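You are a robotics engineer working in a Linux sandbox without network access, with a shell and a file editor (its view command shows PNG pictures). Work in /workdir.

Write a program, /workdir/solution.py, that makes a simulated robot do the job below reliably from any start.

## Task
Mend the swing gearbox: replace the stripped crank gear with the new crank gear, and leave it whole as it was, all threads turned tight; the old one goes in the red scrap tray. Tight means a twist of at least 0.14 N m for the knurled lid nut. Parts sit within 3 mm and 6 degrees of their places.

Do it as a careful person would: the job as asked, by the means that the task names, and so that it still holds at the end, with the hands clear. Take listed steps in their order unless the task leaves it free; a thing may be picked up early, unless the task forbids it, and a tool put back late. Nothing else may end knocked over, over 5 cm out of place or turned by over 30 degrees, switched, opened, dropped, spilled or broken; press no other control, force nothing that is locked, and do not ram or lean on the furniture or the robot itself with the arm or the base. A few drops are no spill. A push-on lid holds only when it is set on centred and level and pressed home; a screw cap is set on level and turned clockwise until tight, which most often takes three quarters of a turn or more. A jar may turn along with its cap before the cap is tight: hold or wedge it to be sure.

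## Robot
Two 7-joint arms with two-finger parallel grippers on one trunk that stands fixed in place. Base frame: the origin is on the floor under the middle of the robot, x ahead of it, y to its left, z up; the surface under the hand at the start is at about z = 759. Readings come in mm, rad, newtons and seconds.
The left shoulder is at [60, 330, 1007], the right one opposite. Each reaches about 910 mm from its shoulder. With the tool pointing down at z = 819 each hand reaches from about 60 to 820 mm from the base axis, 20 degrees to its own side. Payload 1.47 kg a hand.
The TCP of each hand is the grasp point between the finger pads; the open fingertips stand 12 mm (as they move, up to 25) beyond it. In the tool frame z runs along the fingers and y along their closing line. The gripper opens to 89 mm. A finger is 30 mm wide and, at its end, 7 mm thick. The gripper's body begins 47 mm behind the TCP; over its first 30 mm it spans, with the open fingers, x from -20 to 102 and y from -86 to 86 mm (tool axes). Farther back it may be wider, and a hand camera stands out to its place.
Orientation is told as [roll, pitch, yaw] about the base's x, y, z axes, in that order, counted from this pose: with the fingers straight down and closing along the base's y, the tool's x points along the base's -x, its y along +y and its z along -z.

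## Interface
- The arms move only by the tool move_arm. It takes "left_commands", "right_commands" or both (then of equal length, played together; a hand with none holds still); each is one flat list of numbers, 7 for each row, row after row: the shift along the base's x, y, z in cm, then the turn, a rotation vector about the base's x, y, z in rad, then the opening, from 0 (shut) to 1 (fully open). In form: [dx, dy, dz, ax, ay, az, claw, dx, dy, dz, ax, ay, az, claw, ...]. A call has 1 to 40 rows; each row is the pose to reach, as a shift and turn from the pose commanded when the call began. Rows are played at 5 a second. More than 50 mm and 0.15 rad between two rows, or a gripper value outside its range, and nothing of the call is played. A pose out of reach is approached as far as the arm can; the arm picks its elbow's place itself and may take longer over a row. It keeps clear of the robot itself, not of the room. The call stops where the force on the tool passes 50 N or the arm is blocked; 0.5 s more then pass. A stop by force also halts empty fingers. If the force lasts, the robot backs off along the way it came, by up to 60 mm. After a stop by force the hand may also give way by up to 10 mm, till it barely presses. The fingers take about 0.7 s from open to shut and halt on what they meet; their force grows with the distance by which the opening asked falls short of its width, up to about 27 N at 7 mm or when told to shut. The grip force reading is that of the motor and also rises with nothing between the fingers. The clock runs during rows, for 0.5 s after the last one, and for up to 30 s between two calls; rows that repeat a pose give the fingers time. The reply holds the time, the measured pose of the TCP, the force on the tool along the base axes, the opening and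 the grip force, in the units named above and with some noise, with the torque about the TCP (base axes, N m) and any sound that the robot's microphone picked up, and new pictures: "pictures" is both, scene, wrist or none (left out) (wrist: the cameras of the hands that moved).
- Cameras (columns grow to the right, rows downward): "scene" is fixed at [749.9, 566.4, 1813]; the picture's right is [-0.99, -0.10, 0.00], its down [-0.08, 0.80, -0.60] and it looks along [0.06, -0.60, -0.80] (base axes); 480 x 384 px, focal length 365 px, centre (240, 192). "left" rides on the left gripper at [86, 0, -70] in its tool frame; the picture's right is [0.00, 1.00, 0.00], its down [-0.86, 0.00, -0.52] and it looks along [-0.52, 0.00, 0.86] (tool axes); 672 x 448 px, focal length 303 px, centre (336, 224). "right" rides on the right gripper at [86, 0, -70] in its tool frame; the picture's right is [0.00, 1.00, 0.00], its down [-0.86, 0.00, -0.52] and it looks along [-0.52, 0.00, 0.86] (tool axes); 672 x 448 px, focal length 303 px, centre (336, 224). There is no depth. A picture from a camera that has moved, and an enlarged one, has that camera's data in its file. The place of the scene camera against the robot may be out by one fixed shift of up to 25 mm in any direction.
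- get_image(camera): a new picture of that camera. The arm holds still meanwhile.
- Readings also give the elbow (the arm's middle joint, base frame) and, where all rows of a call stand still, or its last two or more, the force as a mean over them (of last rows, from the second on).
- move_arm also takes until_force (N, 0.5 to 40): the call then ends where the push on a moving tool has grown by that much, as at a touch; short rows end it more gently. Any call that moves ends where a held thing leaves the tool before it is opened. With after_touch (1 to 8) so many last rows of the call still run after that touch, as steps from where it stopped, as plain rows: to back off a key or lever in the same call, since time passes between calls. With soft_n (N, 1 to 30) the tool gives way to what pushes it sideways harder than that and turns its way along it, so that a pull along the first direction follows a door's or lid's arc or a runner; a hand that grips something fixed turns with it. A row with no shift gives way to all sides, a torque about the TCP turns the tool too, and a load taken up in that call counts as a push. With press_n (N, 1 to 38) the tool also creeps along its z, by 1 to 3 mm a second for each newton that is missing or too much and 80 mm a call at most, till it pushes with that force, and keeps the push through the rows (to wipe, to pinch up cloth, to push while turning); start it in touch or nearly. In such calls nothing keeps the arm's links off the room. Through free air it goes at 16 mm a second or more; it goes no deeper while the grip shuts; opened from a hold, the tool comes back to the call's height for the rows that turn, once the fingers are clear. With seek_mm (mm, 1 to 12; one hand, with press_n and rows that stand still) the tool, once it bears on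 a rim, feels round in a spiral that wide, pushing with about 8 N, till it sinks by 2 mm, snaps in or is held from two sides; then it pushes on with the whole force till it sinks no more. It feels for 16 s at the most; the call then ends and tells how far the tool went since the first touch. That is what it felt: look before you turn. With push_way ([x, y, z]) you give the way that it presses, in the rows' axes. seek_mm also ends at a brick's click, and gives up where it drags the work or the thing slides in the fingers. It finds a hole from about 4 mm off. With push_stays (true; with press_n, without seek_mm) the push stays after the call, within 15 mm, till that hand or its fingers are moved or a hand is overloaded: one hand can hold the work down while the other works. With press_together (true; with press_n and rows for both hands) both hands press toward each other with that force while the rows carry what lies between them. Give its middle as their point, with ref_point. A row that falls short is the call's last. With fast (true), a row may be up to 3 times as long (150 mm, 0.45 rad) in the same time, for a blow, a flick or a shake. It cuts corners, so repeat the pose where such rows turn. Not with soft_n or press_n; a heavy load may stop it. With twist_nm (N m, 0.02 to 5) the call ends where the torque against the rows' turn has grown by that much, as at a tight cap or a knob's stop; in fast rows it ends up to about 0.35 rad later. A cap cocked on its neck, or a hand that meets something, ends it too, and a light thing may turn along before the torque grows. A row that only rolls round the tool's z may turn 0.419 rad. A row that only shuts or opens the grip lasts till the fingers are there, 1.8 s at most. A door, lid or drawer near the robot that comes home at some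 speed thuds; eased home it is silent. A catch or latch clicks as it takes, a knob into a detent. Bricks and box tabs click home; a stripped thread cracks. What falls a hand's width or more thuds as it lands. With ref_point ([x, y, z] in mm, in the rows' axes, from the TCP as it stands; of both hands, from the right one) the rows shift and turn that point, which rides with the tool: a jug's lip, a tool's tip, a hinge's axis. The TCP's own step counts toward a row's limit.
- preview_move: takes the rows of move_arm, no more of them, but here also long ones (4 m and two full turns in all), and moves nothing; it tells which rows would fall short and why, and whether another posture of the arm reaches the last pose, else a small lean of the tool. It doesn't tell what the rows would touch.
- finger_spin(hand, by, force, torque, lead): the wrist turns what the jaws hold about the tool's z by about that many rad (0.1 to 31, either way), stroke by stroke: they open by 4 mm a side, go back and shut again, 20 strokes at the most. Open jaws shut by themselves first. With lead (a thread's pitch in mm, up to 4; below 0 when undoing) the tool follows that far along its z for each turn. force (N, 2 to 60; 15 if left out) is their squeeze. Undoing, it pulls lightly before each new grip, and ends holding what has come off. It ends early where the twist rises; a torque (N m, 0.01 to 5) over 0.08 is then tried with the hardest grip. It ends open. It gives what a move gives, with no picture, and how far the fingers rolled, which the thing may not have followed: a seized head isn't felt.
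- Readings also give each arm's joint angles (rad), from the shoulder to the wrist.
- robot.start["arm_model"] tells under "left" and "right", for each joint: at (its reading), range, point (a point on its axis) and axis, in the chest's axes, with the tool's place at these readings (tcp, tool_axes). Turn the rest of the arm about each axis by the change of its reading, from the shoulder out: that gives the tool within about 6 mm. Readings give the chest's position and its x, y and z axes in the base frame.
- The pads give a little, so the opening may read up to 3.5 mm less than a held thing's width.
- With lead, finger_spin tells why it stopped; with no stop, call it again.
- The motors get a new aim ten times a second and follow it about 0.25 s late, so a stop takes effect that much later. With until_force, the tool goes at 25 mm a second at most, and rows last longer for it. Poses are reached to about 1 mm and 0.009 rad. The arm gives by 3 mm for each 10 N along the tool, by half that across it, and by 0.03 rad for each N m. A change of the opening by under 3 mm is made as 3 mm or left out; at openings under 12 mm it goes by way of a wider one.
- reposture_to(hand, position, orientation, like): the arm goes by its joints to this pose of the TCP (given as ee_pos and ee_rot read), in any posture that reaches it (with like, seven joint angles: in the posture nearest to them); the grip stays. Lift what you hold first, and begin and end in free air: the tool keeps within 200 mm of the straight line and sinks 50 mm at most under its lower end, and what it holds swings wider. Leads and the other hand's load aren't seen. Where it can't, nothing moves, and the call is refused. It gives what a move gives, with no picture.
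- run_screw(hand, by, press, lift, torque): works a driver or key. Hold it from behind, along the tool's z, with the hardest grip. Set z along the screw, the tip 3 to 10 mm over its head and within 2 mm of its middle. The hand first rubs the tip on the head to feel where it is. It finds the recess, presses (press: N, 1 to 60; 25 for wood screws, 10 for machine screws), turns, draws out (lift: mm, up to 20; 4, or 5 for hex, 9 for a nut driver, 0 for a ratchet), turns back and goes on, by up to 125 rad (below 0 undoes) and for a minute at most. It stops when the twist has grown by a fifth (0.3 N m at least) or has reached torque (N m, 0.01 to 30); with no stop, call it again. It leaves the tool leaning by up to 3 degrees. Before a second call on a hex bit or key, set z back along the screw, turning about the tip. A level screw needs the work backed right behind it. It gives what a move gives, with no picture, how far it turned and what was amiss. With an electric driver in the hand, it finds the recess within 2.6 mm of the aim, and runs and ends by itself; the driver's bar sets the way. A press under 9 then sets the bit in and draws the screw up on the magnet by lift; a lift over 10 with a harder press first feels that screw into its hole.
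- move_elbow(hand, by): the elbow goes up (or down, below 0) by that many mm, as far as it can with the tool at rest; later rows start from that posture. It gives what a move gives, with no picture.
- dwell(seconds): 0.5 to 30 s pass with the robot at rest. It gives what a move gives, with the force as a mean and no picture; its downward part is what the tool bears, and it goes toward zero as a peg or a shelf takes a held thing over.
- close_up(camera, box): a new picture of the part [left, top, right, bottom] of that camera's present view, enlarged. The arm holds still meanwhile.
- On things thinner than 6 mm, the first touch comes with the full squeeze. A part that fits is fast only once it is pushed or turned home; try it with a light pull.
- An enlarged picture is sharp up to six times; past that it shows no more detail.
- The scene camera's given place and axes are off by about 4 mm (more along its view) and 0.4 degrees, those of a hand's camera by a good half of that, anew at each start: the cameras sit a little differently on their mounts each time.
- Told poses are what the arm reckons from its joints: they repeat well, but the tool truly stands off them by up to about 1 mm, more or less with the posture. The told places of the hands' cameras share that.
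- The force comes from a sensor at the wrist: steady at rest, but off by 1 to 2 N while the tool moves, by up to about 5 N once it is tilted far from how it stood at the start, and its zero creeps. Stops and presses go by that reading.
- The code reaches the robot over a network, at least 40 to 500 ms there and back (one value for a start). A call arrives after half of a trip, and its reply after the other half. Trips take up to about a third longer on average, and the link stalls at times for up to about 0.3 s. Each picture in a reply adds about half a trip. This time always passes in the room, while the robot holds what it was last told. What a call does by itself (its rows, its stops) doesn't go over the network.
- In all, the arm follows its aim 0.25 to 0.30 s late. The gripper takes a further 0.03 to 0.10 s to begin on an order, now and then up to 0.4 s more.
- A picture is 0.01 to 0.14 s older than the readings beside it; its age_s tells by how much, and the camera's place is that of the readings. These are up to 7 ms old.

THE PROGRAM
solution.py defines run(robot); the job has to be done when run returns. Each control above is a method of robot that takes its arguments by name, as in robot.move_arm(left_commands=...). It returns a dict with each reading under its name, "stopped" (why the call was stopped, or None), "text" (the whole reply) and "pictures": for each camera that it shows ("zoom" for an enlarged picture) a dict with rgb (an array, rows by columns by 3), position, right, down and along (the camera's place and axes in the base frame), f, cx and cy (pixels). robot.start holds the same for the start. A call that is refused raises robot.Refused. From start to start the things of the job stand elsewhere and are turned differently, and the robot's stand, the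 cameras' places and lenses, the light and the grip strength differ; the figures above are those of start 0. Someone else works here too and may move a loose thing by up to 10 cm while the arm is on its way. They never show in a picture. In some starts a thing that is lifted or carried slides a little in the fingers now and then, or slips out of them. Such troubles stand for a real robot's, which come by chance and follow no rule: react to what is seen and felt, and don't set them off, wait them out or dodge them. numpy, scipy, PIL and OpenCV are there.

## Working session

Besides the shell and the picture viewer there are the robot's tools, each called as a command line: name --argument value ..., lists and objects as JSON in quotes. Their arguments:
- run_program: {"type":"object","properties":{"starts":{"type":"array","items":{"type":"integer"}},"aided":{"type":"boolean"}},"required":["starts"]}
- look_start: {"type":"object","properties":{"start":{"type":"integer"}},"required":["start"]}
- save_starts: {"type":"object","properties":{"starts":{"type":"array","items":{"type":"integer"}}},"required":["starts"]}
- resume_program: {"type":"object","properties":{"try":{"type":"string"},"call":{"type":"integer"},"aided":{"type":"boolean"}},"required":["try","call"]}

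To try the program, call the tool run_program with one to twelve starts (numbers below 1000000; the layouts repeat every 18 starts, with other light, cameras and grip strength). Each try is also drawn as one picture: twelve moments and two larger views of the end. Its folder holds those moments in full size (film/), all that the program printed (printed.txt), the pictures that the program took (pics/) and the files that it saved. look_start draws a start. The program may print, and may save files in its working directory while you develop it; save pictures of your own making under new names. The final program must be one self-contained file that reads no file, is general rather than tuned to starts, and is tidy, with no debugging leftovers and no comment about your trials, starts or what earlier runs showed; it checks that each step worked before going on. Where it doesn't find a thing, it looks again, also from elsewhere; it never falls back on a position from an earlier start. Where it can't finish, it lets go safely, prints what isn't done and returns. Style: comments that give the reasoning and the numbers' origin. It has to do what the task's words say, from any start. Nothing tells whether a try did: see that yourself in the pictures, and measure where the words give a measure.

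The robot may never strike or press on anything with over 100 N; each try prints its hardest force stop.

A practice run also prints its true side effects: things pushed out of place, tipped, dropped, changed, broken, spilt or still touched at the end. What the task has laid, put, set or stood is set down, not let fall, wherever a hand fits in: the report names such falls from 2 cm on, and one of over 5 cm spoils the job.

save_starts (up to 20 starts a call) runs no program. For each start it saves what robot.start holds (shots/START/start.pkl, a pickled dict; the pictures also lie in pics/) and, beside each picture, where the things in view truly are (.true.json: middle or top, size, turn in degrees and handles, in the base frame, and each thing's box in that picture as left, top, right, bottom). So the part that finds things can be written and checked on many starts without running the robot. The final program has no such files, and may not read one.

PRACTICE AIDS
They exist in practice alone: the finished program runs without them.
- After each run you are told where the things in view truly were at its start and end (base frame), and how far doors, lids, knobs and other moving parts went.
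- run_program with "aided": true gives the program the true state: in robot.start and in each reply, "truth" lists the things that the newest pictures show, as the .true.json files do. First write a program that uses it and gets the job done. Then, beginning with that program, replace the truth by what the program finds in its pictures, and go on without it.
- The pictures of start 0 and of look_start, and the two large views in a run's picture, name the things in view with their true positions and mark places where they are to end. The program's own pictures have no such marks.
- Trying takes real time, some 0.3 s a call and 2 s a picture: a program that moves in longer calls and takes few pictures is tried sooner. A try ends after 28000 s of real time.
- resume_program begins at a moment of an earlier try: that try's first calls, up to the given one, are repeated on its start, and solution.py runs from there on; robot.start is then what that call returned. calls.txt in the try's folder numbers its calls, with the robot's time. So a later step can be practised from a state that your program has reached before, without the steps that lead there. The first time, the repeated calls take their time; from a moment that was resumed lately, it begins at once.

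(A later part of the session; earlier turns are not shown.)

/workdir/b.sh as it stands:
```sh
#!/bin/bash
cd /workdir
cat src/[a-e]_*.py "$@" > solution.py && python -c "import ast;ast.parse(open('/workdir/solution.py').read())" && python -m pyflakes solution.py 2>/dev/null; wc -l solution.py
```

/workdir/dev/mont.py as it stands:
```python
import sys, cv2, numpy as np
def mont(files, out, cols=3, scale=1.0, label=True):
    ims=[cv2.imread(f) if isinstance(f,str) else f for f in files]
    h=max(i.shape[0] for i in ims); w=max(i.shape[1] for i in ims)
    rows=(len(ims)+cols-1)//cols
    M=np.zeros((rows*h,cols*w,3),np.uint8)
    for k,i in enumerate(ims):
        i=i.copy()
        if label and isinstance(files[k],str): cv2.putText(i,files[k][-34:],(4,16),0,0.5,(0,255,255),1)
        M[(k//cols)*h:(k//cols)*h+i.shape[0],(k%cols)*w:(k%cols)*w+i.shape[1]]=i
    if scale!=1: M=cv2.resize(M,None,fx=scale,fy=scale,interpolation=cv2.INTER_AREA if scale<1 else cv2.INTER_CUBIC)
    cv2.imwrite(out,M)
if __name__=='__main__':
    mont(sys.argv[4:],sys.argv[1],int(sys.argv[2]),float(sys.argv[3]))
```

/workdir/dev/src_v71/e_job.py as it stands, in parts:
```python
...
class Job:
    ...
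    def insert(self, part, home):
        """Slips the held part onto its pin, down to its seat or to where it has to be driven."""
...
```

```bash
cd /workdir && sed -n 301,801p src/e_job.py
```

```text
        heights = bench.obstacles()
        for tool in tools[arm.reaches(tools)]:
            if bench.gap(heights, tool(hand_points(0))) > -1:
                self.travel(tool + 15 * UP, 0)
                if 1 < arm.feel(tool + -8 * UP) < 15:
                    return arm.tool.p[2] - fingertip(0)
                break
        return bench.level

    def survey(self):
        self.bench = None
        self.frame, first_views = self.first_sight()
        self.choose_arm(first_views)
        self.withdraw(next(arm for arm in self.arms if arm is not self.main))
        self.arm = self.main
        wide = self.look_around(LOOKS[0])
        floors = self.frame.p[2] + np.arange(-40, 41, 8)
        self.frame, _ = find_gearbox(wide, self.frame.p, 40, floors, 5)
        close = self.look_closely(self.frame([-8, 0, 85]), 70, 2)
        self.set_frame(*(self.foot_of(part, close, 20) for part in (KNOB, NUT)))
        self.map_bench(wide)
        self.frame = self.frame + UP * (self.touch_bench() - self.bench.level)
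        self.measure_gearbox(close)
        self.map_bench(wide)
        self.find_tray(wide)
        self.find(NEW_GEAR, wide)

    def map_bench(self, views):
        self.bench = Bench(self.frame, views)
        for part in (KNOB, NUT, LID, WHEEL, OLD_GEAR):
            self.bench.where[part] = self.frame * Pose(part.seat)

    def sightings(self, thing, views=None):
        """Yields places where the thing may be, each with the wide views so far, looking farther
        as they run out. Those near the hand, which has just missed or lost it, come first."""
        bench, hand, tried = self.bench, self.arm.tool.p, []

        def places(views):
            search = thing, views, self.frame.p, 330, bench.level
            yield from blobs(*search, 3, bench.bias(thing, hand))
            if isinstance(thing.shape, Round):
                yield from likenesses(*search, 1, bench.bias(thing, hand))

        for looks in LOOKS:
            if not (views and looks is LOOKS[0]):
                views = (views or []) + self.look_around(looks)
            for place in places(views):
                if all(length(place - other) > thing.bulk for other in tried):
                    tried.append(place)
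                    yield place, views
            if looks is LOOKS[0] and thing in bench.last_seen:
                yield bench.last_seen[thing], views

    def fit_tray(self, views, place, yaws):
        foot = [place[0], place[1], self.bench.level]
        guesses = [Pose(foot, turn(UP, yaw)) for yaw in yaws]
        poses = fit(TRAY, views, guesses, [30, 30, 0], [8, 8, 0, 0, 0, .15], keep=2)
        score, pose = best_of(TRAY, poses, views)
        self.bench.forget(TRAY)
        if score > .8:
            self.bench.note(TRAY, pose)
        return TRAY in self.bench.where

    def tray_in_place(self):
        """Whether a new picture shows the tray about where it was."""
        pose, view = self.bench.where.get(TRAY), self.arm.view(*self.arm.snapshot())
        return pose is not None and self.fit_tray([view], pose.p, [pose.heading])

    def find_tray(self, views=None):
        for place, views in self.sightings(TRAY, views):
            if self.fit_tray(views, place, around(36)[:18]):
                return
        raise Stuck('the scrap tray is nowhere to be seen')

    def matches(self, part, views):
        """Yields poses in which the part may lie, with their scores. Its colour in the close views
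        tells the middle better than the wide ones did, unless glare or shade has changed that."""
        bench = self.bench
        for place, _ in self.sightings(part, views):
            close = self.look_closely(place, *((160, 1.5) if part is LID else (80, 3)))
            bias = bench.bias(part, place)
            spot, = blobs(part, close, place, 2 * part.bulk, bench.level, 1, bias)
            for middle in (spot, place):
                yield recognise(part, close, middle, bench.doubt(part))

    def find(self, part, views=None):
        """Searches for a part, wherever and whichever way up it lies. A poor match is only taken
        once all other places have been tried."""
        bench, best, best_score = self.bench, None, GLIMPSED
        self.spare = SPARE + 1.5 * part.bulk  # until it is found, it may lie on top of anything
        for pose, score in self.matches(part, views):
            if score > best_score:
                best, best_score = pose, score
            if score > SEEN:
                break
        if best is None:
            raise Stuck(f'the {part.name} is nowhere to be seen')
        self.spare = SPARE
        for other, pose in list(bench.where.items()):  # in falling it may have knocked others away
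            apart = length(pose(other.shape.middle) - best(part.shape.middle))
            if apart < part.bulk + other.bulk and not (other is TRAY or self.on_pin(other, pose)):
                bench.forget(other)
        bench.note(part, bench.rest(part, best))

    def locate(self, part):
        if part not in self.bench.where:
            self.find(part)
        return self.bench.where[part]

    # Planning

    def on_pin(self, part, pose):
        """Beside its pin, even the slim end of the nut would stand 8.5 mm off."""
        foot = self.frame.local(pose.p)
        return (length((foot - part.seat)[:2]) < 6 and part.seat[2] - 4 < foot[2] < part.pin + 1
                and pose.tilt < .1)

    def clear_grips(self, part, tools, jaws, margin):
        """At which of these tool poses the hand can come, shut, open and go untouched."""
        heights, clear = self.bench.obstacles(part, margin), np.ones(len(tools.p), bool)
        for back in np.linspace(0, APPROACH, 4):
            points = hand_points(jaws.opening) if back else hand_points(*jaws)
            clear[clear] = self.bench.gap(heights, (tools[clear] * Pose(-back * UP))(points)) > 1
        return clear

    def failures(self, tools):
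        """How often a grip like each of these has been in vain, so that another is tried next."""
        counts = np.zeros(len(tools.p))
        for tool in self.tried:
            counts += (length(tools.p - tool.p) < 10) & (tools.angle_to(tool) < .5)
        return counts

    def plain_way(self, part):
        """The plain grip in which the main arm can take the part as it stands, or None."""
        arm, pose = self.main, self.locate(part)
        if self.on_pin(part, pose):
            return plain_grip(part, self.spin)
        if not pose.upright:
            return None
        # A round part can be taken from any side. Taken as before, it goes back turned as it was;
        # failing that, the wrist should have little to turn on the way.
        spins = around(1 if part is LID else 24)
        grips = plain_grip(part, self.spin + spins)
        tools = pose * grips
        failures = self.failures(tools)
        turning = arm.twist(tools) - arm.twist(self.frame * grips[0])
        costs = np.where(spins, PI + np.abs(turning), 0) + 10 * failures
        costs += 2 * ~self.clear_grips(part, tools, part.jaws, 6)
        good = self.clear_grips(part, tools, part.jaws, 4) & arm.reaches(tools) & (failures < 2)
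        return grips[good][np.argmin(costs[good])] if good.any() else None

    def slanted_ways(self, part, choices):
        """Ways to take a part as it lies and set it down more upright or nearer, best first."""
        pose, ways = self.locate(part), []
        for arm, (grips, width, costs) in itertools.product(self.arms, choices):
            failures = self.failures(pose * grips)
            costs = costs + .6 * (arm is not self.main) + 3 * failures
            left = arm.reaches(pose * grips) & (failures < 2)
            # In a tight corner the fingers come with less room to spare, at a cost.
            for spare, margin, extra in ((16, 6, 0), (12, 2, .4), (8, 0, 1), (5, 0, 2)):
                grips, costs, jaws = grips[left], costs[left], Jaws(width + spare, width)
                clear = self.clear_grips(part, pose * grips, jaws, margin)
                if clear.any():
                    ups, cost = best_rests(part, grips[clear], jaws)
                    cost += costs[clear] + extra + (PI - (pose * grips[clear]).tilt) ** 2 / 2
                    ways += [(cost[i], arm, grips[clear][i], jaws, ups[i])
                             for i in peaks(grips[clear].R.reshape(-1, 9), -cost, .25, 12)]
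                left = ~clear
        return [way[1:] for way in sorted(ways, key=lambda way: way[0])[:60]]

    def resting_place(self, arm, part, grip, jaws, up, origin, floor=0):
        """The best pose in which to let go of a part, with its direction `up` pointing up: on the
        bench or, with floor, in the tray. origin is the tool's pose from which it is carried."""
        bench, shape = self.bench, part.shape
        room, pitch = bench.room(floor, part), 2 if floor else 6
        spots = bench.cells[::pitch, ::pitch][room[::pitch, ::pitch] > part.bulk]
        spots = spots[length(spots - self.frame.p) < 330]
        tilted = Pose([0, 0, 0], turn(swing(up, UP)))
        lowest = shape.points[np.argmin(shape.points @ up)]
        foot = -tilted(shape.middle) * [1, 1, 0] + UP * (floor - lowest @ up)
        poses = Pose(spots[:, None], turn(UP, self.frame.heading + around(24))) * (tilted + foot)
        poses = poses[arm.reaches(poses * grip)]
        tools = poses * grip
        # It needs room as it is let go, and also once it has toppled over its lowest point.
        end, = toppled(part, up[None])
        fallen = Pose([0, 0, 0]).about(lowest, turn(swing(end, up)))
        sample = shape.points[::len(shape.points) // 60]
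        free = room[bench.index(poses(np.vstack([sample, fallen(sample)])))].min(1)
        # A short, low carry with little turning, to a roomy place that is well within reach. A part
        # that slips out on the way should stay out of the nook, and rolls on by up to 150 mm.
        way = origin.p + np.linspace(0, 1, 12)[:, None, None] * (tools.p - origin.p)
        heights = bench.obstacles(part, part.bulk, 30) + 150 * bench.nook
        under_way = heights[bench.index(way)].mean(0)
        to_edge = bench.distance(bench.beyond)[bench.index(poses.p)]
        cost = (length(tools.p - origin.p) * (1 + under_way / 40)
                + 15 * np.abs(arm.twist(tools) - arm.twist(origin))
                + 30 * tools.angle_to(origin) * (PI - tools.tilt)  # leant, the whole arm turns
                + 200 * sum(tools.angle_to(tool) < .3 for tool in self.dead_ends)
                + 6 * np.maximum(35 - free, 0) + np.maximum(arm.stretch(tools) - 570, 0)
                + 1.5 * np.maximum(150 - to_edge, 0) + 6 * np.maximum(60 - to_edge, 0))
        grips = [(tools, jaws)]
        if not floor:
            next_grip = Pose(poses.p + UP * part.grip_height, poses.R @ hand_axes(self.spin))
            handy = self.main.stretch(Pose(next_grip.p + 60 * UP, DOWN)) < STRETCH - 5
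            if end[2] < .95:  # the grip that stands it up will have the camera beyond its top
                camera = bench.index(poses(fallen(85 * UP)))
                cost += 6 * np.maximum(70 - bench.distance(bench.housing > 30)[camera], 0)
            elif part is LID and up[2] > .95:  # there is only one grip to fit it with
                handy = self.main.reaches(next_grip)
                grips.append((next_grip, part.jaws))
            cost += 1000 * ~handy
        ranking = np.argsort(cost)
        for batch in np.array_split(ranking[free[ranking] > 6][:1500], 10):
            for hands, jaws in grips:
                batch = batch[self.clear_grips(part, hands[batch], jaws, 6)]
            if len(batch):
                return poses[batch[0]]
        return None

    # Handling

    def take(self, part, grip, jaws):
        """Looks at the part once more from close by, grips it and lifts it free."""
        arm, bench, (opening, width) = self.arm, self.bench, jaws
        pose = bench.where[part]
        self.tried.append(pose * grip)
        self.travel(pose * grip * Pose(-APPROACH * UP), opening)
        loose = 0 if pose.upright else .06
        pose = self.inspect(part, pose, [8, 8, 0], [2, 2, 15 * loose, loose, loose, .05])
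        bench.forget(part)
        if pose is None:
            raise Setback(f'the {part.name} is not where it was')
        pinned = self.on_pin(part, pose)
        if length(self.frame.local(pose.p) - part.seat) < 3:  # frame and camera are that good
            self.home.setdefault(part, pose)
        tool = pose * grip
        arm.move(tool * Pose(-30 * UP))
        arm.align(tool * Pose(-30 * UP))
        if arm.feel(tool, force=5) > 4:
            arm.move(arm.tool * Pose(-30 * UP))
            raise Setback(f'the fingers met something on their way to the {part.name}')
        if part is NUT and pinned:
            arm.spin(by=-30, lead=-PITCH, force=60)
            if 'come off' not in arm.stopped:
                arm.set_jaws(opening)
                raise Setback('the nut has not come off its thread')
            pose = pose + UP * (arm.tool.p[2] - tool.p[2])
        arm.set_jaws(0)
        if abs(arm.opening - width) > max(4, .3 * width):
            arm.set_jaws(opening)
            arm.move(arm.tool * Pose(-30 * UP))
            raise Setback(f'the fingers did not close on the {part.name}')
        load = arm.tool.inverse() * pose
        arm.load = load + Y * (grip.inverse().p - load.p)  # the fingers centre it
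        arm.held, arm.jaws = part, jaws
        rise, pull = self.frame.p[2] + part.pin + 6 - pose.p[2] if pinned else 10, 12
        if part is KNOB and pinned:  # a push fit holds with up to 30 N, under which the arm gives
            rise, pull = rise + 15, 35
        if arm.feel(arm.tool + UP * rise, pull) > 4:
            self.let_go(part, None)
            raise Setback(f'the {part.name} is caught')

    def let_go(self, part, pose):
        """Opens and backs away. pose is where the part stays, or None if that has to be seen."""
        arm = self.arm
        arm.held = None
        arm.set_jaws(arm.jaws.opening)
        if pose is not None:
            self.bench.where[part] = pose
        arm.move(arm.tool * Pose(-APPROACH * UP))

    def set_down(self, pose):
        """Lowers the held part until it is felt to rest, and only then lets go."""
        arm, part = self.arm, self.arm.held
        tool = pose * arm.load.inverse()
        self.dead_ends.append(tool)
        self.travel(tool + 25 * UP)
        if arm.feel(tool + -10 * UP) > 10 + 12:  # more than it could have slid in the fingers
            self.bench.correct(pose.p, 30, bare=False)
            raise Setback(f'something is in the way under the {part.name}')
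        self.dead_ends.pop()
        # From under 10 degrees even the slim knob and nut fall onto their feet.
        level = Pose(pose.p, turn(swing(pose.axis, UP)) @ pose.R)
        standing = level + UP * -self.bench.over_ground(part, level)
        self.let_go(part, standing if pose.tilt < .17 else None)

    def set_aside(self):
        """Sets the held part down on a free place of the bench, or else on whatever is under it."""
        arm, part = self.arm, self.arm.held
        grip = arm.load.inverse()
        ups, _ = best_rests(part, grip[None], arm.jaws)
        pose = self.resting_place(arm, part, grip, arm.jaws, ups[0], arm.tool)
        if pose is not None and len(self.dead_ends) < 4:
            return self.set_down(pose)
        self.dead_ends = []
        arm.feel(arm.tool + UP * (self.bench.level - arm.tool.p[2]))
        self.let_go(part, None)

    def shift(self, part):
        """Takes a part that has fallen over or is out of the main arm's plain reach, in whatever
        grip and hand will do, and sets it down as upright and handy as that grip allows."""
        lying = self.locate(part)
        for choices in (firm_grips(part), loose_grips(part, lying)):
            for arm, grip, jaws, up in self.slanted_ways(part, choices):
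                start = lying * grip
                pose = self.resting_place(arm, part, grip, jaws, up, start)
                if pose is None:
                    continue
                self.use(arm)
                there, _ = arm.ways(arm.tool, start * Pose(-APPROACH * UP))
                lifted, end = start + 60 * UP, pose * grip
                if any(arm.can_follow([*there, start, lifted, *carry, end])
                       for carry in arm.ways(lifted, end + 60 * UP)):
                    self.take(part, grip, jaws)
                    return self.set_down(pose)
        # It may be hemmed in by mere stains. If there is more to them, the fingers will feel that.
        middle, bench = lying(part.shape.middle), self.bench
        if bench.within(bench.clutter, part.bulk + 30)[bench.index(middle)]:
            return bench.correct(middle, part.bulk + 35, bare=True)
        self.drag(part)

    def drag(self, part):
        """The last resort for a part that no grip fits: the shut fingers bear on its top and draw
        it 50 mm along the bench, nearer to the main arm and into the open."""
        bench, points = self.bench, self.locate(part)(part.shape.points)
        bench.forget(part)
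        top = points[points[:, 2] > points[:, 2].max() - 1].mean(0)
        steps = 50 * turn(UP, around(16)) @ X
        room = bench.room(0, part)[bench.index(points + steps[:, None])].min(1)
        stretch = self.main.stretch(Pose(top + steps, DOWN))
        best = np.argmin(stretch - 40 * np.sqrt(np.minimum(room, 25)))  # 25 mm do for a finger
        leans, twists = grid(np.arange(0, LEAN, .1), [0, -1, 1, -2, 2]).T
        for arm in sorted(self.arms, key=lambda arm: arm is not self.main):
            bearing = arm.bearing(top)
            axes = hand_axes(bearing + PI + twists, turn(UP, bearing) @ -Y * leans[:, None])
            tools = Pose(top - fingertip(0) * axes[..., 2] + 4 * UP, axes)
            good = arm.reaches(tools) & (room[best] > 0)
            for share in (0, .5, 1):
                good &= self.clear_grips(part, tools + share * steps[best], Jaws(0, 0), 4)
            if good.any():
                self.use(arm)
                self.travel(tools[good][0] + 25 * UP, 0)
                if arm.feel(arm.tool + -35 * UP) > 2:
                    stroke = arm.route([arm.tool + steps[best]], step=5)
                    arm.play(stroke, press_n=5, push_way=[0, 0, -1])
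                return arm.move(arm.tool + 30 * UP)
        raise Setback(f'there is no way to take hold of the {part.name}')

    def make_ready(self, part, on_bench=False):
        """Sees to it that the part stands where the main arm can take it; returns that grip."""
        for _ in range(4):  # one shift turns a part by about 90 degrees
            grip, raised = self.plain_way(part), self.locate(part).p[2] > self.bench.level + 2
            if grip is not None and not (on_bench and raised):
                return grip
            self.shift(part)
        raise Setback(f'the {part.name} does not come to stand where it can be taken')

    def pick_up(self, part):
        grip = self.make_ready(part)
        self.use(self.main)
        self.take(part, grip, part.jaws)
        self.tried, self.dead_ends = [], []

    def insert(self, part, home):
        """Slips the held part onto its pin, down to its seat or to where it has to be driven."""
        arm = self.arm
        axes = home.R @ hand_axes(self.spin)
        seat = home.p[2]
        tip = seat + part.pin - part.seat[2]

        def tool_at(height):
            return Pose([*home.p[:2], height] - axes @ arm.load.p, axes)

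        def foot():
            return (arm.tool * arm.load).p[2]

        def check_grip():
            """A part slides in the fingers along its own axis, if at all."""
            spread = [.4, .4, 3, .03, .03, 0]
            pose = self.inspect(part, arm.tool * arm.load, [0, 0, 8], spread, SHADED)
            if pose is None or pose.tilt > .09:
                raise Setback(f'the {part.name} does not sit straight in the fingers')
            arm.load = arm.tool.inverse() * pose

        self.travel(tool_at(max(tip, self.frame.p[2] + PINS[-1][2]) + 14))
        check_grip()
        arm.feel(tool_at(tip + 4))
        arm.align(tool_at(foot()))
        # A gear on the teeth of the other is 6 mm too high. The nut's thread begins 3.5 mm over its
        # seat and the knob's snap 2 mm, and on the tips of their pins they are at least 9 mm high.
        enough = seat + (6 if part in (NUT, KNOB) else 3)
        arm.feel(tool_at(seat - 3))
        if foot() > enough:
            arm.press(6, seek_mm=3)
            arm.feel(arm.tool + UP * (seat - 3 - foot()))
        if foot() > enough:
            check_grip()
        if foot() > enough:
            arm.feel(arm.tool + UP * (tip + 6 - foot()), force=16)
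            raise Setback(f'the {part.name} does not go down on its pin')

    def tighten(self):
        """Returns whether the nut ran down its four turns of thread and then took the torque."""
        arm = self.arm
        arm.held = None  # the jaws let go of it between the strokes
        rolled = arm.spin(by=30, lead=PITCH, force=30, torque=TIGHT)
        if 'rose to the torque' not in arm.stopped:
            return False
        # A little more for safety, as far as the pads hold: they slip at 0.2 to 0.4 N m.
        arm.spin(calls=1, by=6, force=60, torque=1.4 * TIGHT)
        return rolled > 15

    def push_knob(self):
        """Returns whether the knob snapped home. Push fits take up to 30 N."""
        for force in (15, 25, 35):
            if not self.arm.snapped:
                self.arm.press(force, seek_mm=3)
        return self.arm.snapped

    # The steps

    def take_off(self, part):
        if self.on_pin(part, self.locate(part)):
            self.pick_up(part)
            self.set_aside()
        self.make_ready(part, on_bench=True)

    def scrap(self):
        arm, bench = self.main, self.bench
        if TRAY not in bench.where:
            self.find_tray()
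        self.pick_up(OLD_GEAR)
        yaw = yaw_and_lean(arm.tool)[0]
        self.travel(self.viewpoint(bench.where[TRAY].p, 80, yaw, arm.opening))
        if not self.tray_in_place():
            raise Setback('the tray is not where it was')
        # To reach a far tray the hand leans, and the gear comes down on its rim first.
        for lean in (0, .2, -.2, .4, -.4, .6, -.6):
            grip = arm.load.inverse()
            up = turn(grip.R[:, 1], lean) @ UP
            pose = self.resting_place(arm, OLD_GEAR, grip, arm.jaws, up, arm.tool, TRAY_FLOOR)
            if pose is not None:
                break
        else:
            raise Setback('the tray is out of reach')
        self.set_down(pose)
        if not self.scrapped():
            raise Setback('the stripped gear does not lie in the tray')

    def scrapped(self):
        """Whether new pictures show the stripped gear within the tray's walls."""
        where, pose, middle = self.bench.where, self.locate(OLD_GEAR), OLD_GEAR.shape.middle
        self.travel(self.viewpoint(pose(middle), 200, yaw_and_lean(self.arm.tool)[0], OPEN), OPEN)
        if self.inspect(OLD_GEAR, pose, [8, 8, 0], [2, 2, 0, 0, 0, 0], SEEN) is None:
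            self.find(OLD_GEAR)
        if not self.tray_in_place():
            self.find_tray()
        return (np.abs(where[TRAY].local(where[OLD_GEAR](middle))) < [42, 32, 28]).all()

    def put_on(self, part):
        arm = self.main
        home = self.home.get(OLD_GEAR if part is NEW_GEAR else part) or self.frame * Pose(part.seat)
        self.pick_up(part)
        arm.snapped = False
        self.insert(part, home)
        fast = self.tighten() if part is NUT else self.push_knob() if part is KNOB else True
        self.let_go(part, home)
        self.travel(home * plain_grip(part, self.spin) + APPROACH * UP, part.jaws.opening)
        least = SEEN if part is LID else GLIMPSED  # the open box would pass for a glimpse of a lid
        pose = self.inspect(part, home, [0, 0, 8], [.5, .5, 3, .04, .04, .03], least)
        seated = pose is not None and self.on_pin(part, pose) and pose.p[2] < home.p[2] + 3.5
        if not seated or pose.tilt > .07:
            self.bench.forget(part)
            raise Setback(f'the {part.name} does not sit right')
        if not fast:
            raise Setback(f'the {part.name} is not fast')

    def review(self):
        if not self.scrapped():
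            self.scrap()

    def finish(self):
        """Leaves the hands empty and clear, whatever has happened."""
        try:
            if self.arm:
                self.persist('take the hand clear', lambda: self.withdraw(self.arm))
        except Exception as trouble:
            print(f'The hand is not clear: {trouble}.')


def run(robot):
    job = Job(robot)
    steps = job.steps()
    try:
        while steps:
            job.persist(*steps[0])
            steps.pop(0)
        print('The gearbox is mended.')
    except Exception as trouble:  # of whatever kind, the hand still has to let go safely
        print(f'Giving up: {trouble}. Not done: ' + '; '.join(task for task, _ in steps) + '.')
    job.finish()
```

```bash
cd /workdir && ./b.sh && awk 'length>100' solution.py | wc -l; grep -n -i -E "truth|open\(|pickle|debug|start [0-9]|trial|hook" solution.py; cp solution.py dev/solution_v71.py; md5sum solution.py
```

```text
1902 solution.py
0
a8d9537def313be576df658c30ef38d8  solution.py
```

run_program --starts '[8001]'

```text
start 8001: the program ran to its end; ended at 656 s after 248 calls; force stops 0; side effects: none; picture: runs/090_start8001/film.png
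truly, at the start (base frame, mm): new crank gear middle [589.0, 42.0, 772.0], turned 131.0 degrees; gearbox lid middle [660.0, -92.0, 823.0], turned -90.0 degrees; knurled lid nut middle [660.0, -55.0, 841.0], turned -90.0 degrees; swing knob middle [658.0, -113.0, 847.0], turned -90.0 degrees; swing scrap top [563.0, -89.0, 763.0], turned 180.0 degrees; red scrap tray middle [563.0, -89.0, 771.0], turned 180.0 degrees
truly, at the end (base frame, mm): new crank gear middle [658.0, -86.0, 812.0], turned 132.0 degrees; gearbox lid middle [660.0, -92.0, 823.0], turned -90.0 degrees; knurled lid nut middle [660.0, -55.0, 841.0], turned -19.0 degrees; swing knob middle [658.0, -113.0, 847.0], turned -90.0 degrees; stripped crank gear middle [574.0, -86.0, 776.0], turned -90.0 degrees; swing scrap top [563.0, -89.0, 763.0], turned 180.0 degrees
truly, parts that move: press ram slides from 0 (shut) to 44 (open) mm: -0 at the start, -0 to -0 on the way, -0 at the end
The gearbox is mended.
```

run_program --starts '[8002,8003,8004,8005,8006,8007,8008,8009,8010,8011,8012,8013]'

```text
start 8002: the program ran to its end; ended at 655 s after 245 calls; force stops 0; side effects: none; picture: runs/091_start8002/film.png
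truly, at the start (base frame, mm): new crank gear middle [493.0, 117.0, 772.0], turned 38.0 degrees; gearbox lid middle [567.0, -58.0, 823.0], turned -45.0 degrees; knurled lid nut middle [541.0, -32.0, 841.0], turned -45.0 degrees; swing knob middle [581.0, -74.0, 847.0], turned -45.0 degrees; swing scrap top [422.0, -20.0, 763.0], turned -92.0 degrees; red scrap tray middle [422.0, -20.0, 771.0], turned -92.0 degrees; sponge middle [495.0, 566.0, 916.0]; new ball bearing middle [686.0, 333.0, 762.0], turned -45.0 degrees; new ball bearing middle [675.0, 371.0, 762.0], turned -45.0 degrees
truly, at the end (base frame, mm): new crank gear middle [562.0, -55.0, 812.0], turned 41.0 degrees; gearbox lid middle [568.0, -58.0, 823.0], turned -45.0 degrees; knurled lid nut middle [541.0, -32.0, 841.0], turned 15.0 degrees; swing knob middle [581.0, -74.0, 847.0], turned -45.0 degrees; stripped crank gear middle [426.0, -10.0, 776.0], turned -45.0 degrees; swing scrap top [422.0, -20.0, 763.0], turned -92.0 degrees; sponge middle [495.0, 566.0, 916.0]; nail brush middle [580.0, 637.0, 917.0], turned -53.0 degrees
truly, parts that move: press ram slides from 0 (shut) to 44 (open) mm: -0 at the start, -0 to -0 on the way, -0 at the end
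The gearbox is mended.

start 8003: the program ran to its end; ended at 632 s after 244 calls; force stops 0; side effects: none; picture: runs/091_start8003/film.png
truly, at the start (base frame, mm): new crank gear middle [516.0, 151.0, 772.0], turned 71.0 degrees; gearbox lid middle [560.0, -92.0, 823.0], turned -90.0 degrees; knurled lid nut middle [560.0, -55.0, 841.0], turned -90.0 degrees; swing knob middle [558.0, -113.0, 847.0], turned -90.0 degrees; swing scrap top [470.0, -16.0, 763.0], turned -102.0 degrees; red scrap tray middle [470.0, -16.0, 771.0], turned -102.0 degrees
truly, at the end (base frame, mm): new crank gear middle [558.0, -86.0, 812.0], turned 71.0 degrees; gearbox lid middle [560.0, -92.0, 823.0], turned -91.0 degrees; knurled lid nut middle [560.0, -55.0, 841.0], turned 11.0 degrees; swing knob middle [558.0, -113.0, 847.0], turned -76.0 degrees; stripped crank gear middle [475.0, -14.0, 776.0], turned -75.0 degrees; swing scrap top [470.0, -16.0, 763.0], turned -102.0 degrees
truly, parts that move: press ram slides from 0 (shut) to 44 (open) mm: -0 at the start, -0 to -0 on the way, -0 at the end; press lever turns from 0 (shut) to 115 (open) degrees: -0 at the start, -0 to -0 on the way, -0 at the end
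The gearbox is mended.

start 8004: the program ran to its end; ended at 674 s after 248 calls; force stops 0; side effects: none; picture: runs/091_start8004/film.png
truly, at the start (base frame, mm): new crank gear middle [649.0, 28.0, 772.0], turned -41.0 degrees; gearbox lid middle [610.0, -142.0, 823.0], turned -90.0 degrees; knurled lid nut middle [610.0, -105.0, 841.0], turned -90.0 degrees; swing knob middle [608.0, -163.0, 847.0], turned -90.0 degrees; swing scrap top [531.0, -23.0, 763.0], turned 49.0 degrees; red scrap tray middle [531.0, -23.0, 771.0], turned 49.0 degrees
truly, at the end (base frame, mm): new crank gear middle [608.0, -136.0, 812.0], turned -43.0 degrees; gearbox lid middle [610.0, -142.0, 823.0], turned -90.0 degrees; knurled lid nut middle [610.0, -105.0, 841.0], turned 111.0 degrees; swing knob middle [608.0, -163.0, 847.0], turned -90.0 degrees; stripped crank gear middle [536.0, -16.0, 776.0], turned -105.0 degrees; swing scrap top [531.0, -22.0, 763.0], turned 49.0 degrees
truly, parts that move: press ram slides from 0 (shut) to 44 (open) mm: -0 at the start, -0 to -0 on the way, -0 at the end; press lever turns from 0 (shut) to 115 (open) degrees: -0 at the start, -0 to -0 on the way, -0 at the end
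The gearbox is mended.

start 8005: the program ran to its end; ended at 755 s after 289 calls; force stops 0; side effects: none; picture: runs/091_start8005/film.png
truly, at the start (base frame, mm): new crank gear middle [696.0, -96.0, 772.0], turned -96.0 degrees; gearbox lid middle [610.0, -92.0, 823.0], turned -90.0 degrees; knurled lid nut middle [610.0, -55.0, 841.0], turned -90.0 degrees; swing knob middle [608.0, -113.0, 847.0], turned -90.0 degrees; swing scrap top [538.0, 21.0, 763.0], turned 41.0 degrees; red scrap tray middle [538.0, 21.0, 771.0], turned 41.0 degrees
truly, at the end (base frame, mm): new crank gear middle [608.0, -86.0, 812.0], turned -94.0 degrees; gearbox lid middle [611.0, -92.0, 823.0], turned -90.0 degrees; knurled lid nut middle [610.0, -55.0, 841.0], turned -9.0 degrees; swing knob middle [608.0, -113.0, 847.0], turned -90.0 degrees; stripped crank gear middle [548.0, 26.0, 776.0], turned -90.0 degrees; swing scrap top [539.0, 21.0, 763.0], turned 41.0 degrees
truly, parts that move: press ram slides from 0 (shut) to 44 (open) mm: -0 at the start, -0 to -0 on the way, -0 at the end; press lever turns from 0 (shut) to 115 (open) degrees: -0 at the start, -0 to -0 on the way, -0 at the end
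fit the lid: the lid is not where it was; trying again
The gearbox is mended.

start 8006: the program ran to its end; ended at 676 s after 240 calls; force stops 0; side effects: none; picture: runs/091_start8006/film.png
truly, at the start (base frame, mm): new crank gear middle [571.0, 67.0, 772.0], turned -12.0 degrees; gearbox lid middle [510.0, -92.0, 823.0], turned -90.0 degrees; knurled lid nut middle [510.0, -55.0, 841.0], turned -90.0 degrees; swing knob middle [508.0, -113.0, 847.0], turned -90.0 degrees; swing scrap top [461.0, 63.0, 763.0], turned -78.0 degrees; red scrap tray middle [461.0, 63.0, 771.0], turned -78.0 degrees
truly, at the end (base frame, mm): gearbox lid middle [509.0, -93.0, 823.0], turned -90.0 degrees; knurled lid nut middle [510.0, -55.0, 841.0], turned -90.0 degrees; swing knob middle [508.0, -113.0, 847.0], turned -90.0 degrees; stripped crank gear middle [465.0, 49.0, 776.0], turned -90.0 degrees; swing scrap top [461.0, 63.0, 763.0], turned -78.0 degrees
truly, parts that move: press ram slides from 0 (shut) to 44 (open) mm: -0 at the start, -0 to -0 on the way, -0 at the end
The gearbox is mended.

start 8007: the program ran to its end; ended at 775 s after 287 calls; force stops 0; side effects: none; picture: runs/091_start8007/film.png
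truly, at the start (base frame, mm): new crank gear middle [689.0, -7.0, 772.0], turned 33.0 degrees; gearbox lid middle [660.0, -92.0, 823.0], turned -90.0 degrees; knurled lid nut middle [660.0, -55.0, 841.0], turned -90.0 degrees; swing knob middle [658.0, -113.0, 847.0], turned -90.0 degrees; swing scrap top [568.0, 112.0, 763.0], turned -70.0 degrees; red scrap tray middle [568.0, 112.0, 771.0], turned -70.0 degrees
truly, at the end (base frame, mm): new crank gear middle [658.0, -86.0, 812.0], turned -6.0 degrees; gearbox lid middle [660.0, -92.0, 823.0], turned -90.0 degrees; knurled lid nut middle [660.0, -55.0, 841.0], turned -21.0 degrees; swing knob middle [658.0, -113.0, 847.0], turned -90.0 degrees; stripped crank gear middle [573.0, 102.0, 776.0], turned -90.0 degrees; swing scrap top [568.0, 112.0, 763.0], turned -70.0 degrees
truly, parts that move: press ram slides from 0 (shut) to 44 (open) mm: -0 at the start, -0 to -0 on the way, -0 at the end
fit the new crank gear: the new crank gear is not where it was; trying again
The gearbox is mended.

start 8008: the program ran to its end; ended at 632 s after 245 calls; force stops 0; side effects: none; picture: runs/091_start8008/film.png
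truly, at the start (base frame, mm): new crank gear middle [413.0, -307.0, 772.0], turned -55.0 degrees; gearbox lid middle [510.0, -192.0, 823.0], turned -90.0 degrees; knurled lid nut middle [510.0, -155.0, 841.0], turned -90.0 degrees; swing knob middle [508.0, -213.0, 847.0], turned -90.0 degrees; swing scrap top [605.0, -58.0, 763.0], turned -26.0 degrees; red scrap tray middle [605.0, -58.0, 771.0], turned -26.0 degrees
truly, at the end (base frame, mm): new crank gear middle [508.0, -186.0, 812.0], turned -54.0 degrees; gearbox lid middle [510.0, -192.0, 823.0], turned -90.0 degrees; knurled lid nut middle [510.0, -155.0, 841.0], turned 7.0 degrees; swing knob middle [508.0, -213.0, 847.0], turned -90.0 degrees; stripped crank gear middle [601.0, -58.0, 776.0], turned -89.0 degrees; swing scrap top [605.0, -58.0, 763.0], turned -26.0 degrees
truly, parts that move: press ram slides from 0 (shut) to 44 (open) mm: -0 at the start, -0 to -0 on the way, -0 at the end; press lever turns from 0 (shut) to 115 (open) degrees: -0 at the start, -0 to -0 on the way, -0 at the end
The gearbox is mended.

start 8009: the program ran to its end; ended at 793 s after 259 calls; force stops 0; side effects: none; picture: runs/091_start8009/film.png
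truly, at the start (base frame, mm): new crank gear middle [472.0, -200.0, 772.0], turned -108.0 degrees; gearbox lid middle [560.0, -192.0, 823.0], turned -90.0 degrees; knurled lid nut middle [560.0, -155.0, 841.0], turned -90.0 degrees; swing knob middle [558.0, -213.0, 847.0], turned -90.0 degrees; swing scrap top [532.0, -52.0, 763.0], turned -83.0 degrees; red scrap tray middle [532.0, -52.0, 771.0], turned -83.0 degrees
truly, at the end (base frame, mm): new crank gear middle [558.0, -186.0, 812.0], turned -108.0 degrees; gearbox lid middle [560.0, -192.0, 823.0], turned -90.0 degrees; knurled lid nut middle [560.0, -155.0, 841.0], turned 0.0 degrees; swing knob middle [558.0, -213.0, 847.0], turned -90.0 degrees; stripped crank gear middle [534.0, -63.0, 776.0], turned -60.0 degrees; swing scrap top [532.0, -52.0, 763.0], turned -83.0 degrees
truly, parts that move: press ram slides from 0 (shut) to 44 (open) mm: -0 at the start, -0 to -0 on the way, -0 at the end
The gearbox is mended.

start 8010: the program ran to its end; ended at 666 s after 278 calls; force stops 0; side effects: none; picture: runs/091_start8010/film.png
truly, at the start (base frame, mm): new crank gear middle [647.0, 138.0, 772.0], turned 40.0 degrees; gearbox lid middle [610.0, -42.0, 823.0], turned -90.0 degrees; knurled lid nut middle [610.0, -5.0, 841.0], turned -90.0 degrees; swing knob middle [608.0, -63.0, 847.0], turned -90.0 degrees; swing scrap top [505.0, 47.0, 763.0], turned -92.0 degrees; red scrap tray middle [505.0, 47.0, 771.0], turned -92.0 degrees
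truly, at the end (base frame, mm): gearbox lid middle [611.0, -43.0, 823.0], turned -90.0 degrees; knurled lid nut middle [610.0, -5.0, 841.0], turned -66.0 degrees; swing knob middle [608.0, -63.0, 847.0], turned -90.0 degrees; stripped crank gear middle [509.0, 47.0, 776.0], turned -90.0 degrees; swing scrap top [505.0, 47.0, 763.0], turned -92.0 degrees
truly, parts that move: press ram slides from 0 (shut) to 44 (open) mm: -0 at the start, -0 to -0 on the way, -0 at the end
fit the worm wheel: the fingers did not close on the worm wheel; trying again
The gearbox is mended.

start 8011: the program ran to its end; ended at 677 s after 251 calls; force stops 0; side effects: none; picture: runs/091_start8011/film.png
truly, at the start (base frame, mm): new crank gear middle [674.0, 15.0, 772.0], turned -141.0 degrees; gearbox lid middle [610.0, -142.0, 823.0], turned -90.0 degrees; knurled lid nut middle [610.0, -105.0, 841.0], turned -90.0 degrees; swing knob middle [608.0, -163.0, 847.0], turned -90.0 degrees; swing scrap top [511.0, -113.0, 763.0], turned -101.0 degrees; red scrap tray middle [511.0, -113.0, 771.0], turned -101.0 degrees
truly, at the end (base frame, mm): new crank gear middle [608.0, -136.0, 812.0], turned -140.0 degrees; gearbox lid middle [611.0, -142.0, 823.0], turned -90.0 degrees; knurled lid nut middle [610.0, -105.0, 841.0], turned 1.0 degrees; swing knob middle [608.0, -163.0, 847.0], turned -90.0 degrees; stripped crank gear middle [515.0, -111.0, 776.0], turned -75.0 degrees; swing scrap top [511.0, -113.0, 763.0], turned -101.0 degrees
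truly, parts that move: press ram slides from 0 (shut) to 44 (open) mm: -0 at the start, -0 to -0 on the way, -0 at the end; press lever turns from 0 (shut) to 115 (open) degrees: -0 at the start, -0 to -0 on the way, -0 at the end
The gearbox is mended.

start 8012: the program ran to its end; ended at 696 s after 287 calls; force stops 0; side effects: none; picture: runs/091_start8012/film.png
truly, at the start (base frame, mm): new crank gear middle [439.0, -19.0, 772.0], turned 96.0 degrees; gearbox lid middle [510.0, -42.0, 823.0], turned -90.0 degrees; knurled lid nut middle [510.0, -5.0, 841.0], turned -90.0 degrees; swing knob middle [508.0, -63.0, 847.0], turned -90.0 degrees; swing scrap top [484.0, 135.0, 763.0], turned -69.0 degrees; red scrap tray middle [484.0, 135.0, 771.0], turned -69.0 degrees
truly, at the end (base frame, mm): gearbox lid middle [510.0, -43.0, 823.0], turned -89.0 degrees; knurled lid nut middle [510.0, -5.0, 841.0], turned -86.0 degrees; swing knob middle [508.0, -63.0, 847.0], turned -90.0 degrees; stripped crank gear middle [491.0, 123.0, 776.0], turned -90.0 degrees; swing scrap top [484.0, 134.0, 763.0], turned -69.0 degrees
truly, parts that move: press ram slides from 0 (shut) to 44 (open) mm: -0 at the start, -0 to -0 on the way, -0 at the end
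fit the lid: the lid does not sit right; trying again
The gearbox is mended.

start 8013: the program ran to its end; ended at 627 s after 246 calls; force stops 0; side effects: none; picture: runs/091_start8013/film.png
truly, at the start (base frame, mm): new crank gear middle [597.0, 90.0, 772.0], turned 138.0 degrees; gearbox lid middle [510.0, -92.0, 823.0], turned -90.0 degrees; knurled lid nut middle [510.0, -55.0, 841.0], turned -90.0 degrees; swing knob middle [508.0, -113.0, 847.0], turned -90.0 degrees; swing scrap top [502.0, 58.0, 763.0], turned 92.0 degrees; red scrap tray middle [502.0, 58.0, 771.0], turned 92.0 degrees
truly, at the end (base frame, mm): gearbox lid middle [510.0, -93.0, 823.0], turned -90.0 degrees; knurled lid nut middle [510.0, -55.0, 841.0], turned -92.0 degrees; swing knob middle [508.0, -113.0, 847.0], turned -90.0 degrees; stripped crank gear middle [505.0, 57.0, 776.0], turned -90.0 degrees; swing scrap top [502.0, 58.0, 763.0], turned 92.0 degrees
truly, parts that move: press ram slides from 0 (shut) to 44 (open) mm: -0 at the start, -0 to -0 on the way, -0 at the end
The gearbox is mended.
```

```bash
cd /workdir && ls runs/091_start8012; head -5 runs/091_start8012/calls.txt; for d in runs/090_* runs/091_*; do echo "== $d"; grep -n -i -E "finger_spin" $d/calls.txt | cut -c1-220 | tail -3; done
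```

```text
calls.txt
film
film.png
pics
printed.txt
solution.py
1 1.8 s preview_move
2 5.1 s move_arm
3 5.3 s preview_move
4 13.3 s move_arm
5 13.5 s get_image
== runs/090_start8001
209:209 545.5 s finger_spin
210:210 580.0 s finger_spin
211:211 594.3 s finger_spin
== runs/091_start8002
209:209 515.4 s finger_spin
210:210 549.9 s finger_spin
211:211 605.2 s finger_spin
== runs/091_start8003
202:202 500.0 s finger_spin
203:203 533.9 s finger_spin
204:204 567.2 s finger_spin
== runs/091_start8004
211:211 524.3 s finger_spin
212:212 578.4 s finger_spin
213:213 623.4 s finger_spin
== runs/091_start8005
253:253 624.5 s finger_spin
254:254 658.6 s finger_spin
255:255 700.8 s finger_spin
== runs/091_start8006
202:202 539.1 s finger_spin
203:203 573.0 s finger_spin
204:204 615.2 s finger_spin
== runs/091_start8007
250:250 637.1 s finger_spin
251:251 671.5 s finger_spin
252:252 714.7 s finger_spin
== runs/091_start8008
209:209 527.9 s finger_spin
210:210 561.7 s finger_spin
211:211 574.0 s finger_spin
== runs/091_start8009
220:220 631.9 s finger_spin
221:221 666.6 s finger_spin
222:222 720.4 s finger_spin
== runs/091_start8010
240:240 564.6 s finger_spin
241:241 598.2 s finger_spin
242:242 610.7 s finger_spin
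== runs/091_start8011
212:212 566.2 s finger_spin
213:213 601.0 s finger_spin
214:214 614.0 s finger_spin
== runs/091_start8012
249:249 595.5 s finger_spin
250:250 628.9 s finger_spin
251:251 641.6 s finger_spin
== runs/091_start8013
209:209 502.7 s finger_spin
210:210 536.5 s finger_spin
211:211 577.0 s finger_spin
```

```bash
cd /workdir && cat dev/pm.py; ls runs/091_start8012/pics | head -100 | tr '\n' ' '; echo; ls runs/091_start8010/pics | tr '\n' ' '
```

```text
import sys,pickle,cv2,numpy as np
sys.path.insert(0,'dev')
from mont import mont
P=pickle.load(open(sys.argv[1]+'/pics.pkl','rb'))
ims=[]
for i in map(int,sys.argv[2:]):
    im=cv2.imdecode(P[i]['pic']['png'],1); im=cv2.resize(im,(672,448)); cv2.putText(im,str(i),(5,20),0,.7,(0,255,255),2); ims.append(im)
mont(ims,'/tmp/m.png',3,.62 if len(ims)>2 else 1)
000_left.json 000_left.png 000_right.json 000_right.png 000_scene.json 000_scene.png 007_left.json 007_left.png 010_left.json 010_left.png 013_left.json 013_left.png 017_zoom.json 017_zoom.png 021_zoom.json 021_zoom.png 024_zoom.json 024_zoom.png 038_zoom.json 038_zoom.png 041_zoom.json 041_zoom.png 046_zoom.json 046_zoom.png 051_zoom.json 051_zoom.png 071_zoom.json 071_zoom.png 092_zoom.json 092_zoom.png 112_zoom.json 112_zoom.png 127_zoom.json 127_zoom.png 138_left.json 138_left.png 148_zoom.json 148_zoom.png 149_left.json 149_left.png 152_zoom.json 152_zoom.png 164_zoom.json 164_zoom.png 172_zoom.json 172_zoom.png 175_zoom.json 175_zoom.png 187_zoom.json 187_zoom.png 195_zoom.json 195_zoom.png 198_zoom.json 198_zoom.png 210_zoom.json 210_zoom.png 222_zoom.json 222_zoom.png 225_left.json 225_left.png 228_left.json 228_left.png 231_left.json 231_left.png 234_zoom.json 234_zoom.png 237_zoom.json 237_zoom.png 241_zoom.json 241_zoom.png 244_zoom.json 244_zoom.png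 253_zoom.json 253_zoom.png 264_zoom.json 264_zoom.png 267_zoom.json 267_zoom.png 278_zoom.json 278_zoom.png 291_zoom.json 291_zoom.png 294_zoom.json 294_zoom.png 306_zoom.json 306_zoom.png 317_zoom.json 317_zoom.png 320_zoom.json 320_zoom.png 321_left.json 321_left.png 
000_left.json 000_left.png 000_right.json 000_right.png 000_scene.json 000_scene.png 007_left.json 007_left.png 010_left.json 010_left.png 013_left.json 013_left.png 017_zoom.json 017_zoom.png 021_zoom.json 021_zoom.png 024_zoom.json 024_zoom.png 036_zoom.json 036_zoom.png 040_zoom.json 040_zoom.png 043_zoom.json 043_zoom.png 048_zoom.json 048_zoom.png 066_zoom.json 066_zoom.png 090_zoom.json 090_zoom.png 106_zoom.json 106_zoom.png 123_zoom.json 123_zoom.png 132_left.json 132_left.png 142_zoom.json 142_zoom.png 143_left.json 143_left.png 146_zoom.json 146_zoom.png 156_zoom.json 156_zoom.png 171_zoom.json 171_zoom.png 174_zoom.json 174_zoom.png 184_left.json 184_left.png 188_left.json 188_left.png 191_left.json 191_left.png 194_zoom.json 194_zoom.png 197_zoom.json 197_zoom.png 200_zoom.json 200_zoom.png 204_zoom.json 204_zoom.png 213_zoom.json 213_zoom.png 225_zoom.json 225_zoom.png 228_zoom.json 228_zoom.png 240_zoom.json 240_zoom.png 252_zoom.json 252_zoom.png 255_zoom.json 255_zoom.png 263_zoom.json 263_zoom.png 279_zoom.json 279_zoom.png 282_zoom.json 282_zoom.png 293_zoom.json 293_zoom.png 305_zoom.json 305_zoom.png 308_zoom.json 308_zoom.png 309_left.json 309_left.png 
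```

```bash
cd /workdir && cat > dev/pf.py <<'E'
import sys,cv2,glob
sys.path.insert(0,'dev')
from mont import mont
ims=[]
for i in sys.argv[2:]:
    f=sorted(glob.glob(sys.argv[1]+'/pics/%03d_*.png'%int(i)))[0]
    im=cv2.resize(cv2.imread(f),(672,448)); cv2.putText(im,i,(5,20),0,.7,(0,255,255),2); ims.append(im)
mont(ims,'/tmp/m.png',3,.62 if len(ims)>2 else 1)
E
python dev/pf.py runs/091_start8012 198 210 222 225 234 237 241 244 253 264 267 317; cp /tmp/m.png /tmp/m1.png; python dev/pf.py runs/091_start8010 171 174 184 188 194 197 200 204 213 225 228 305
```

```text
(no output)
```

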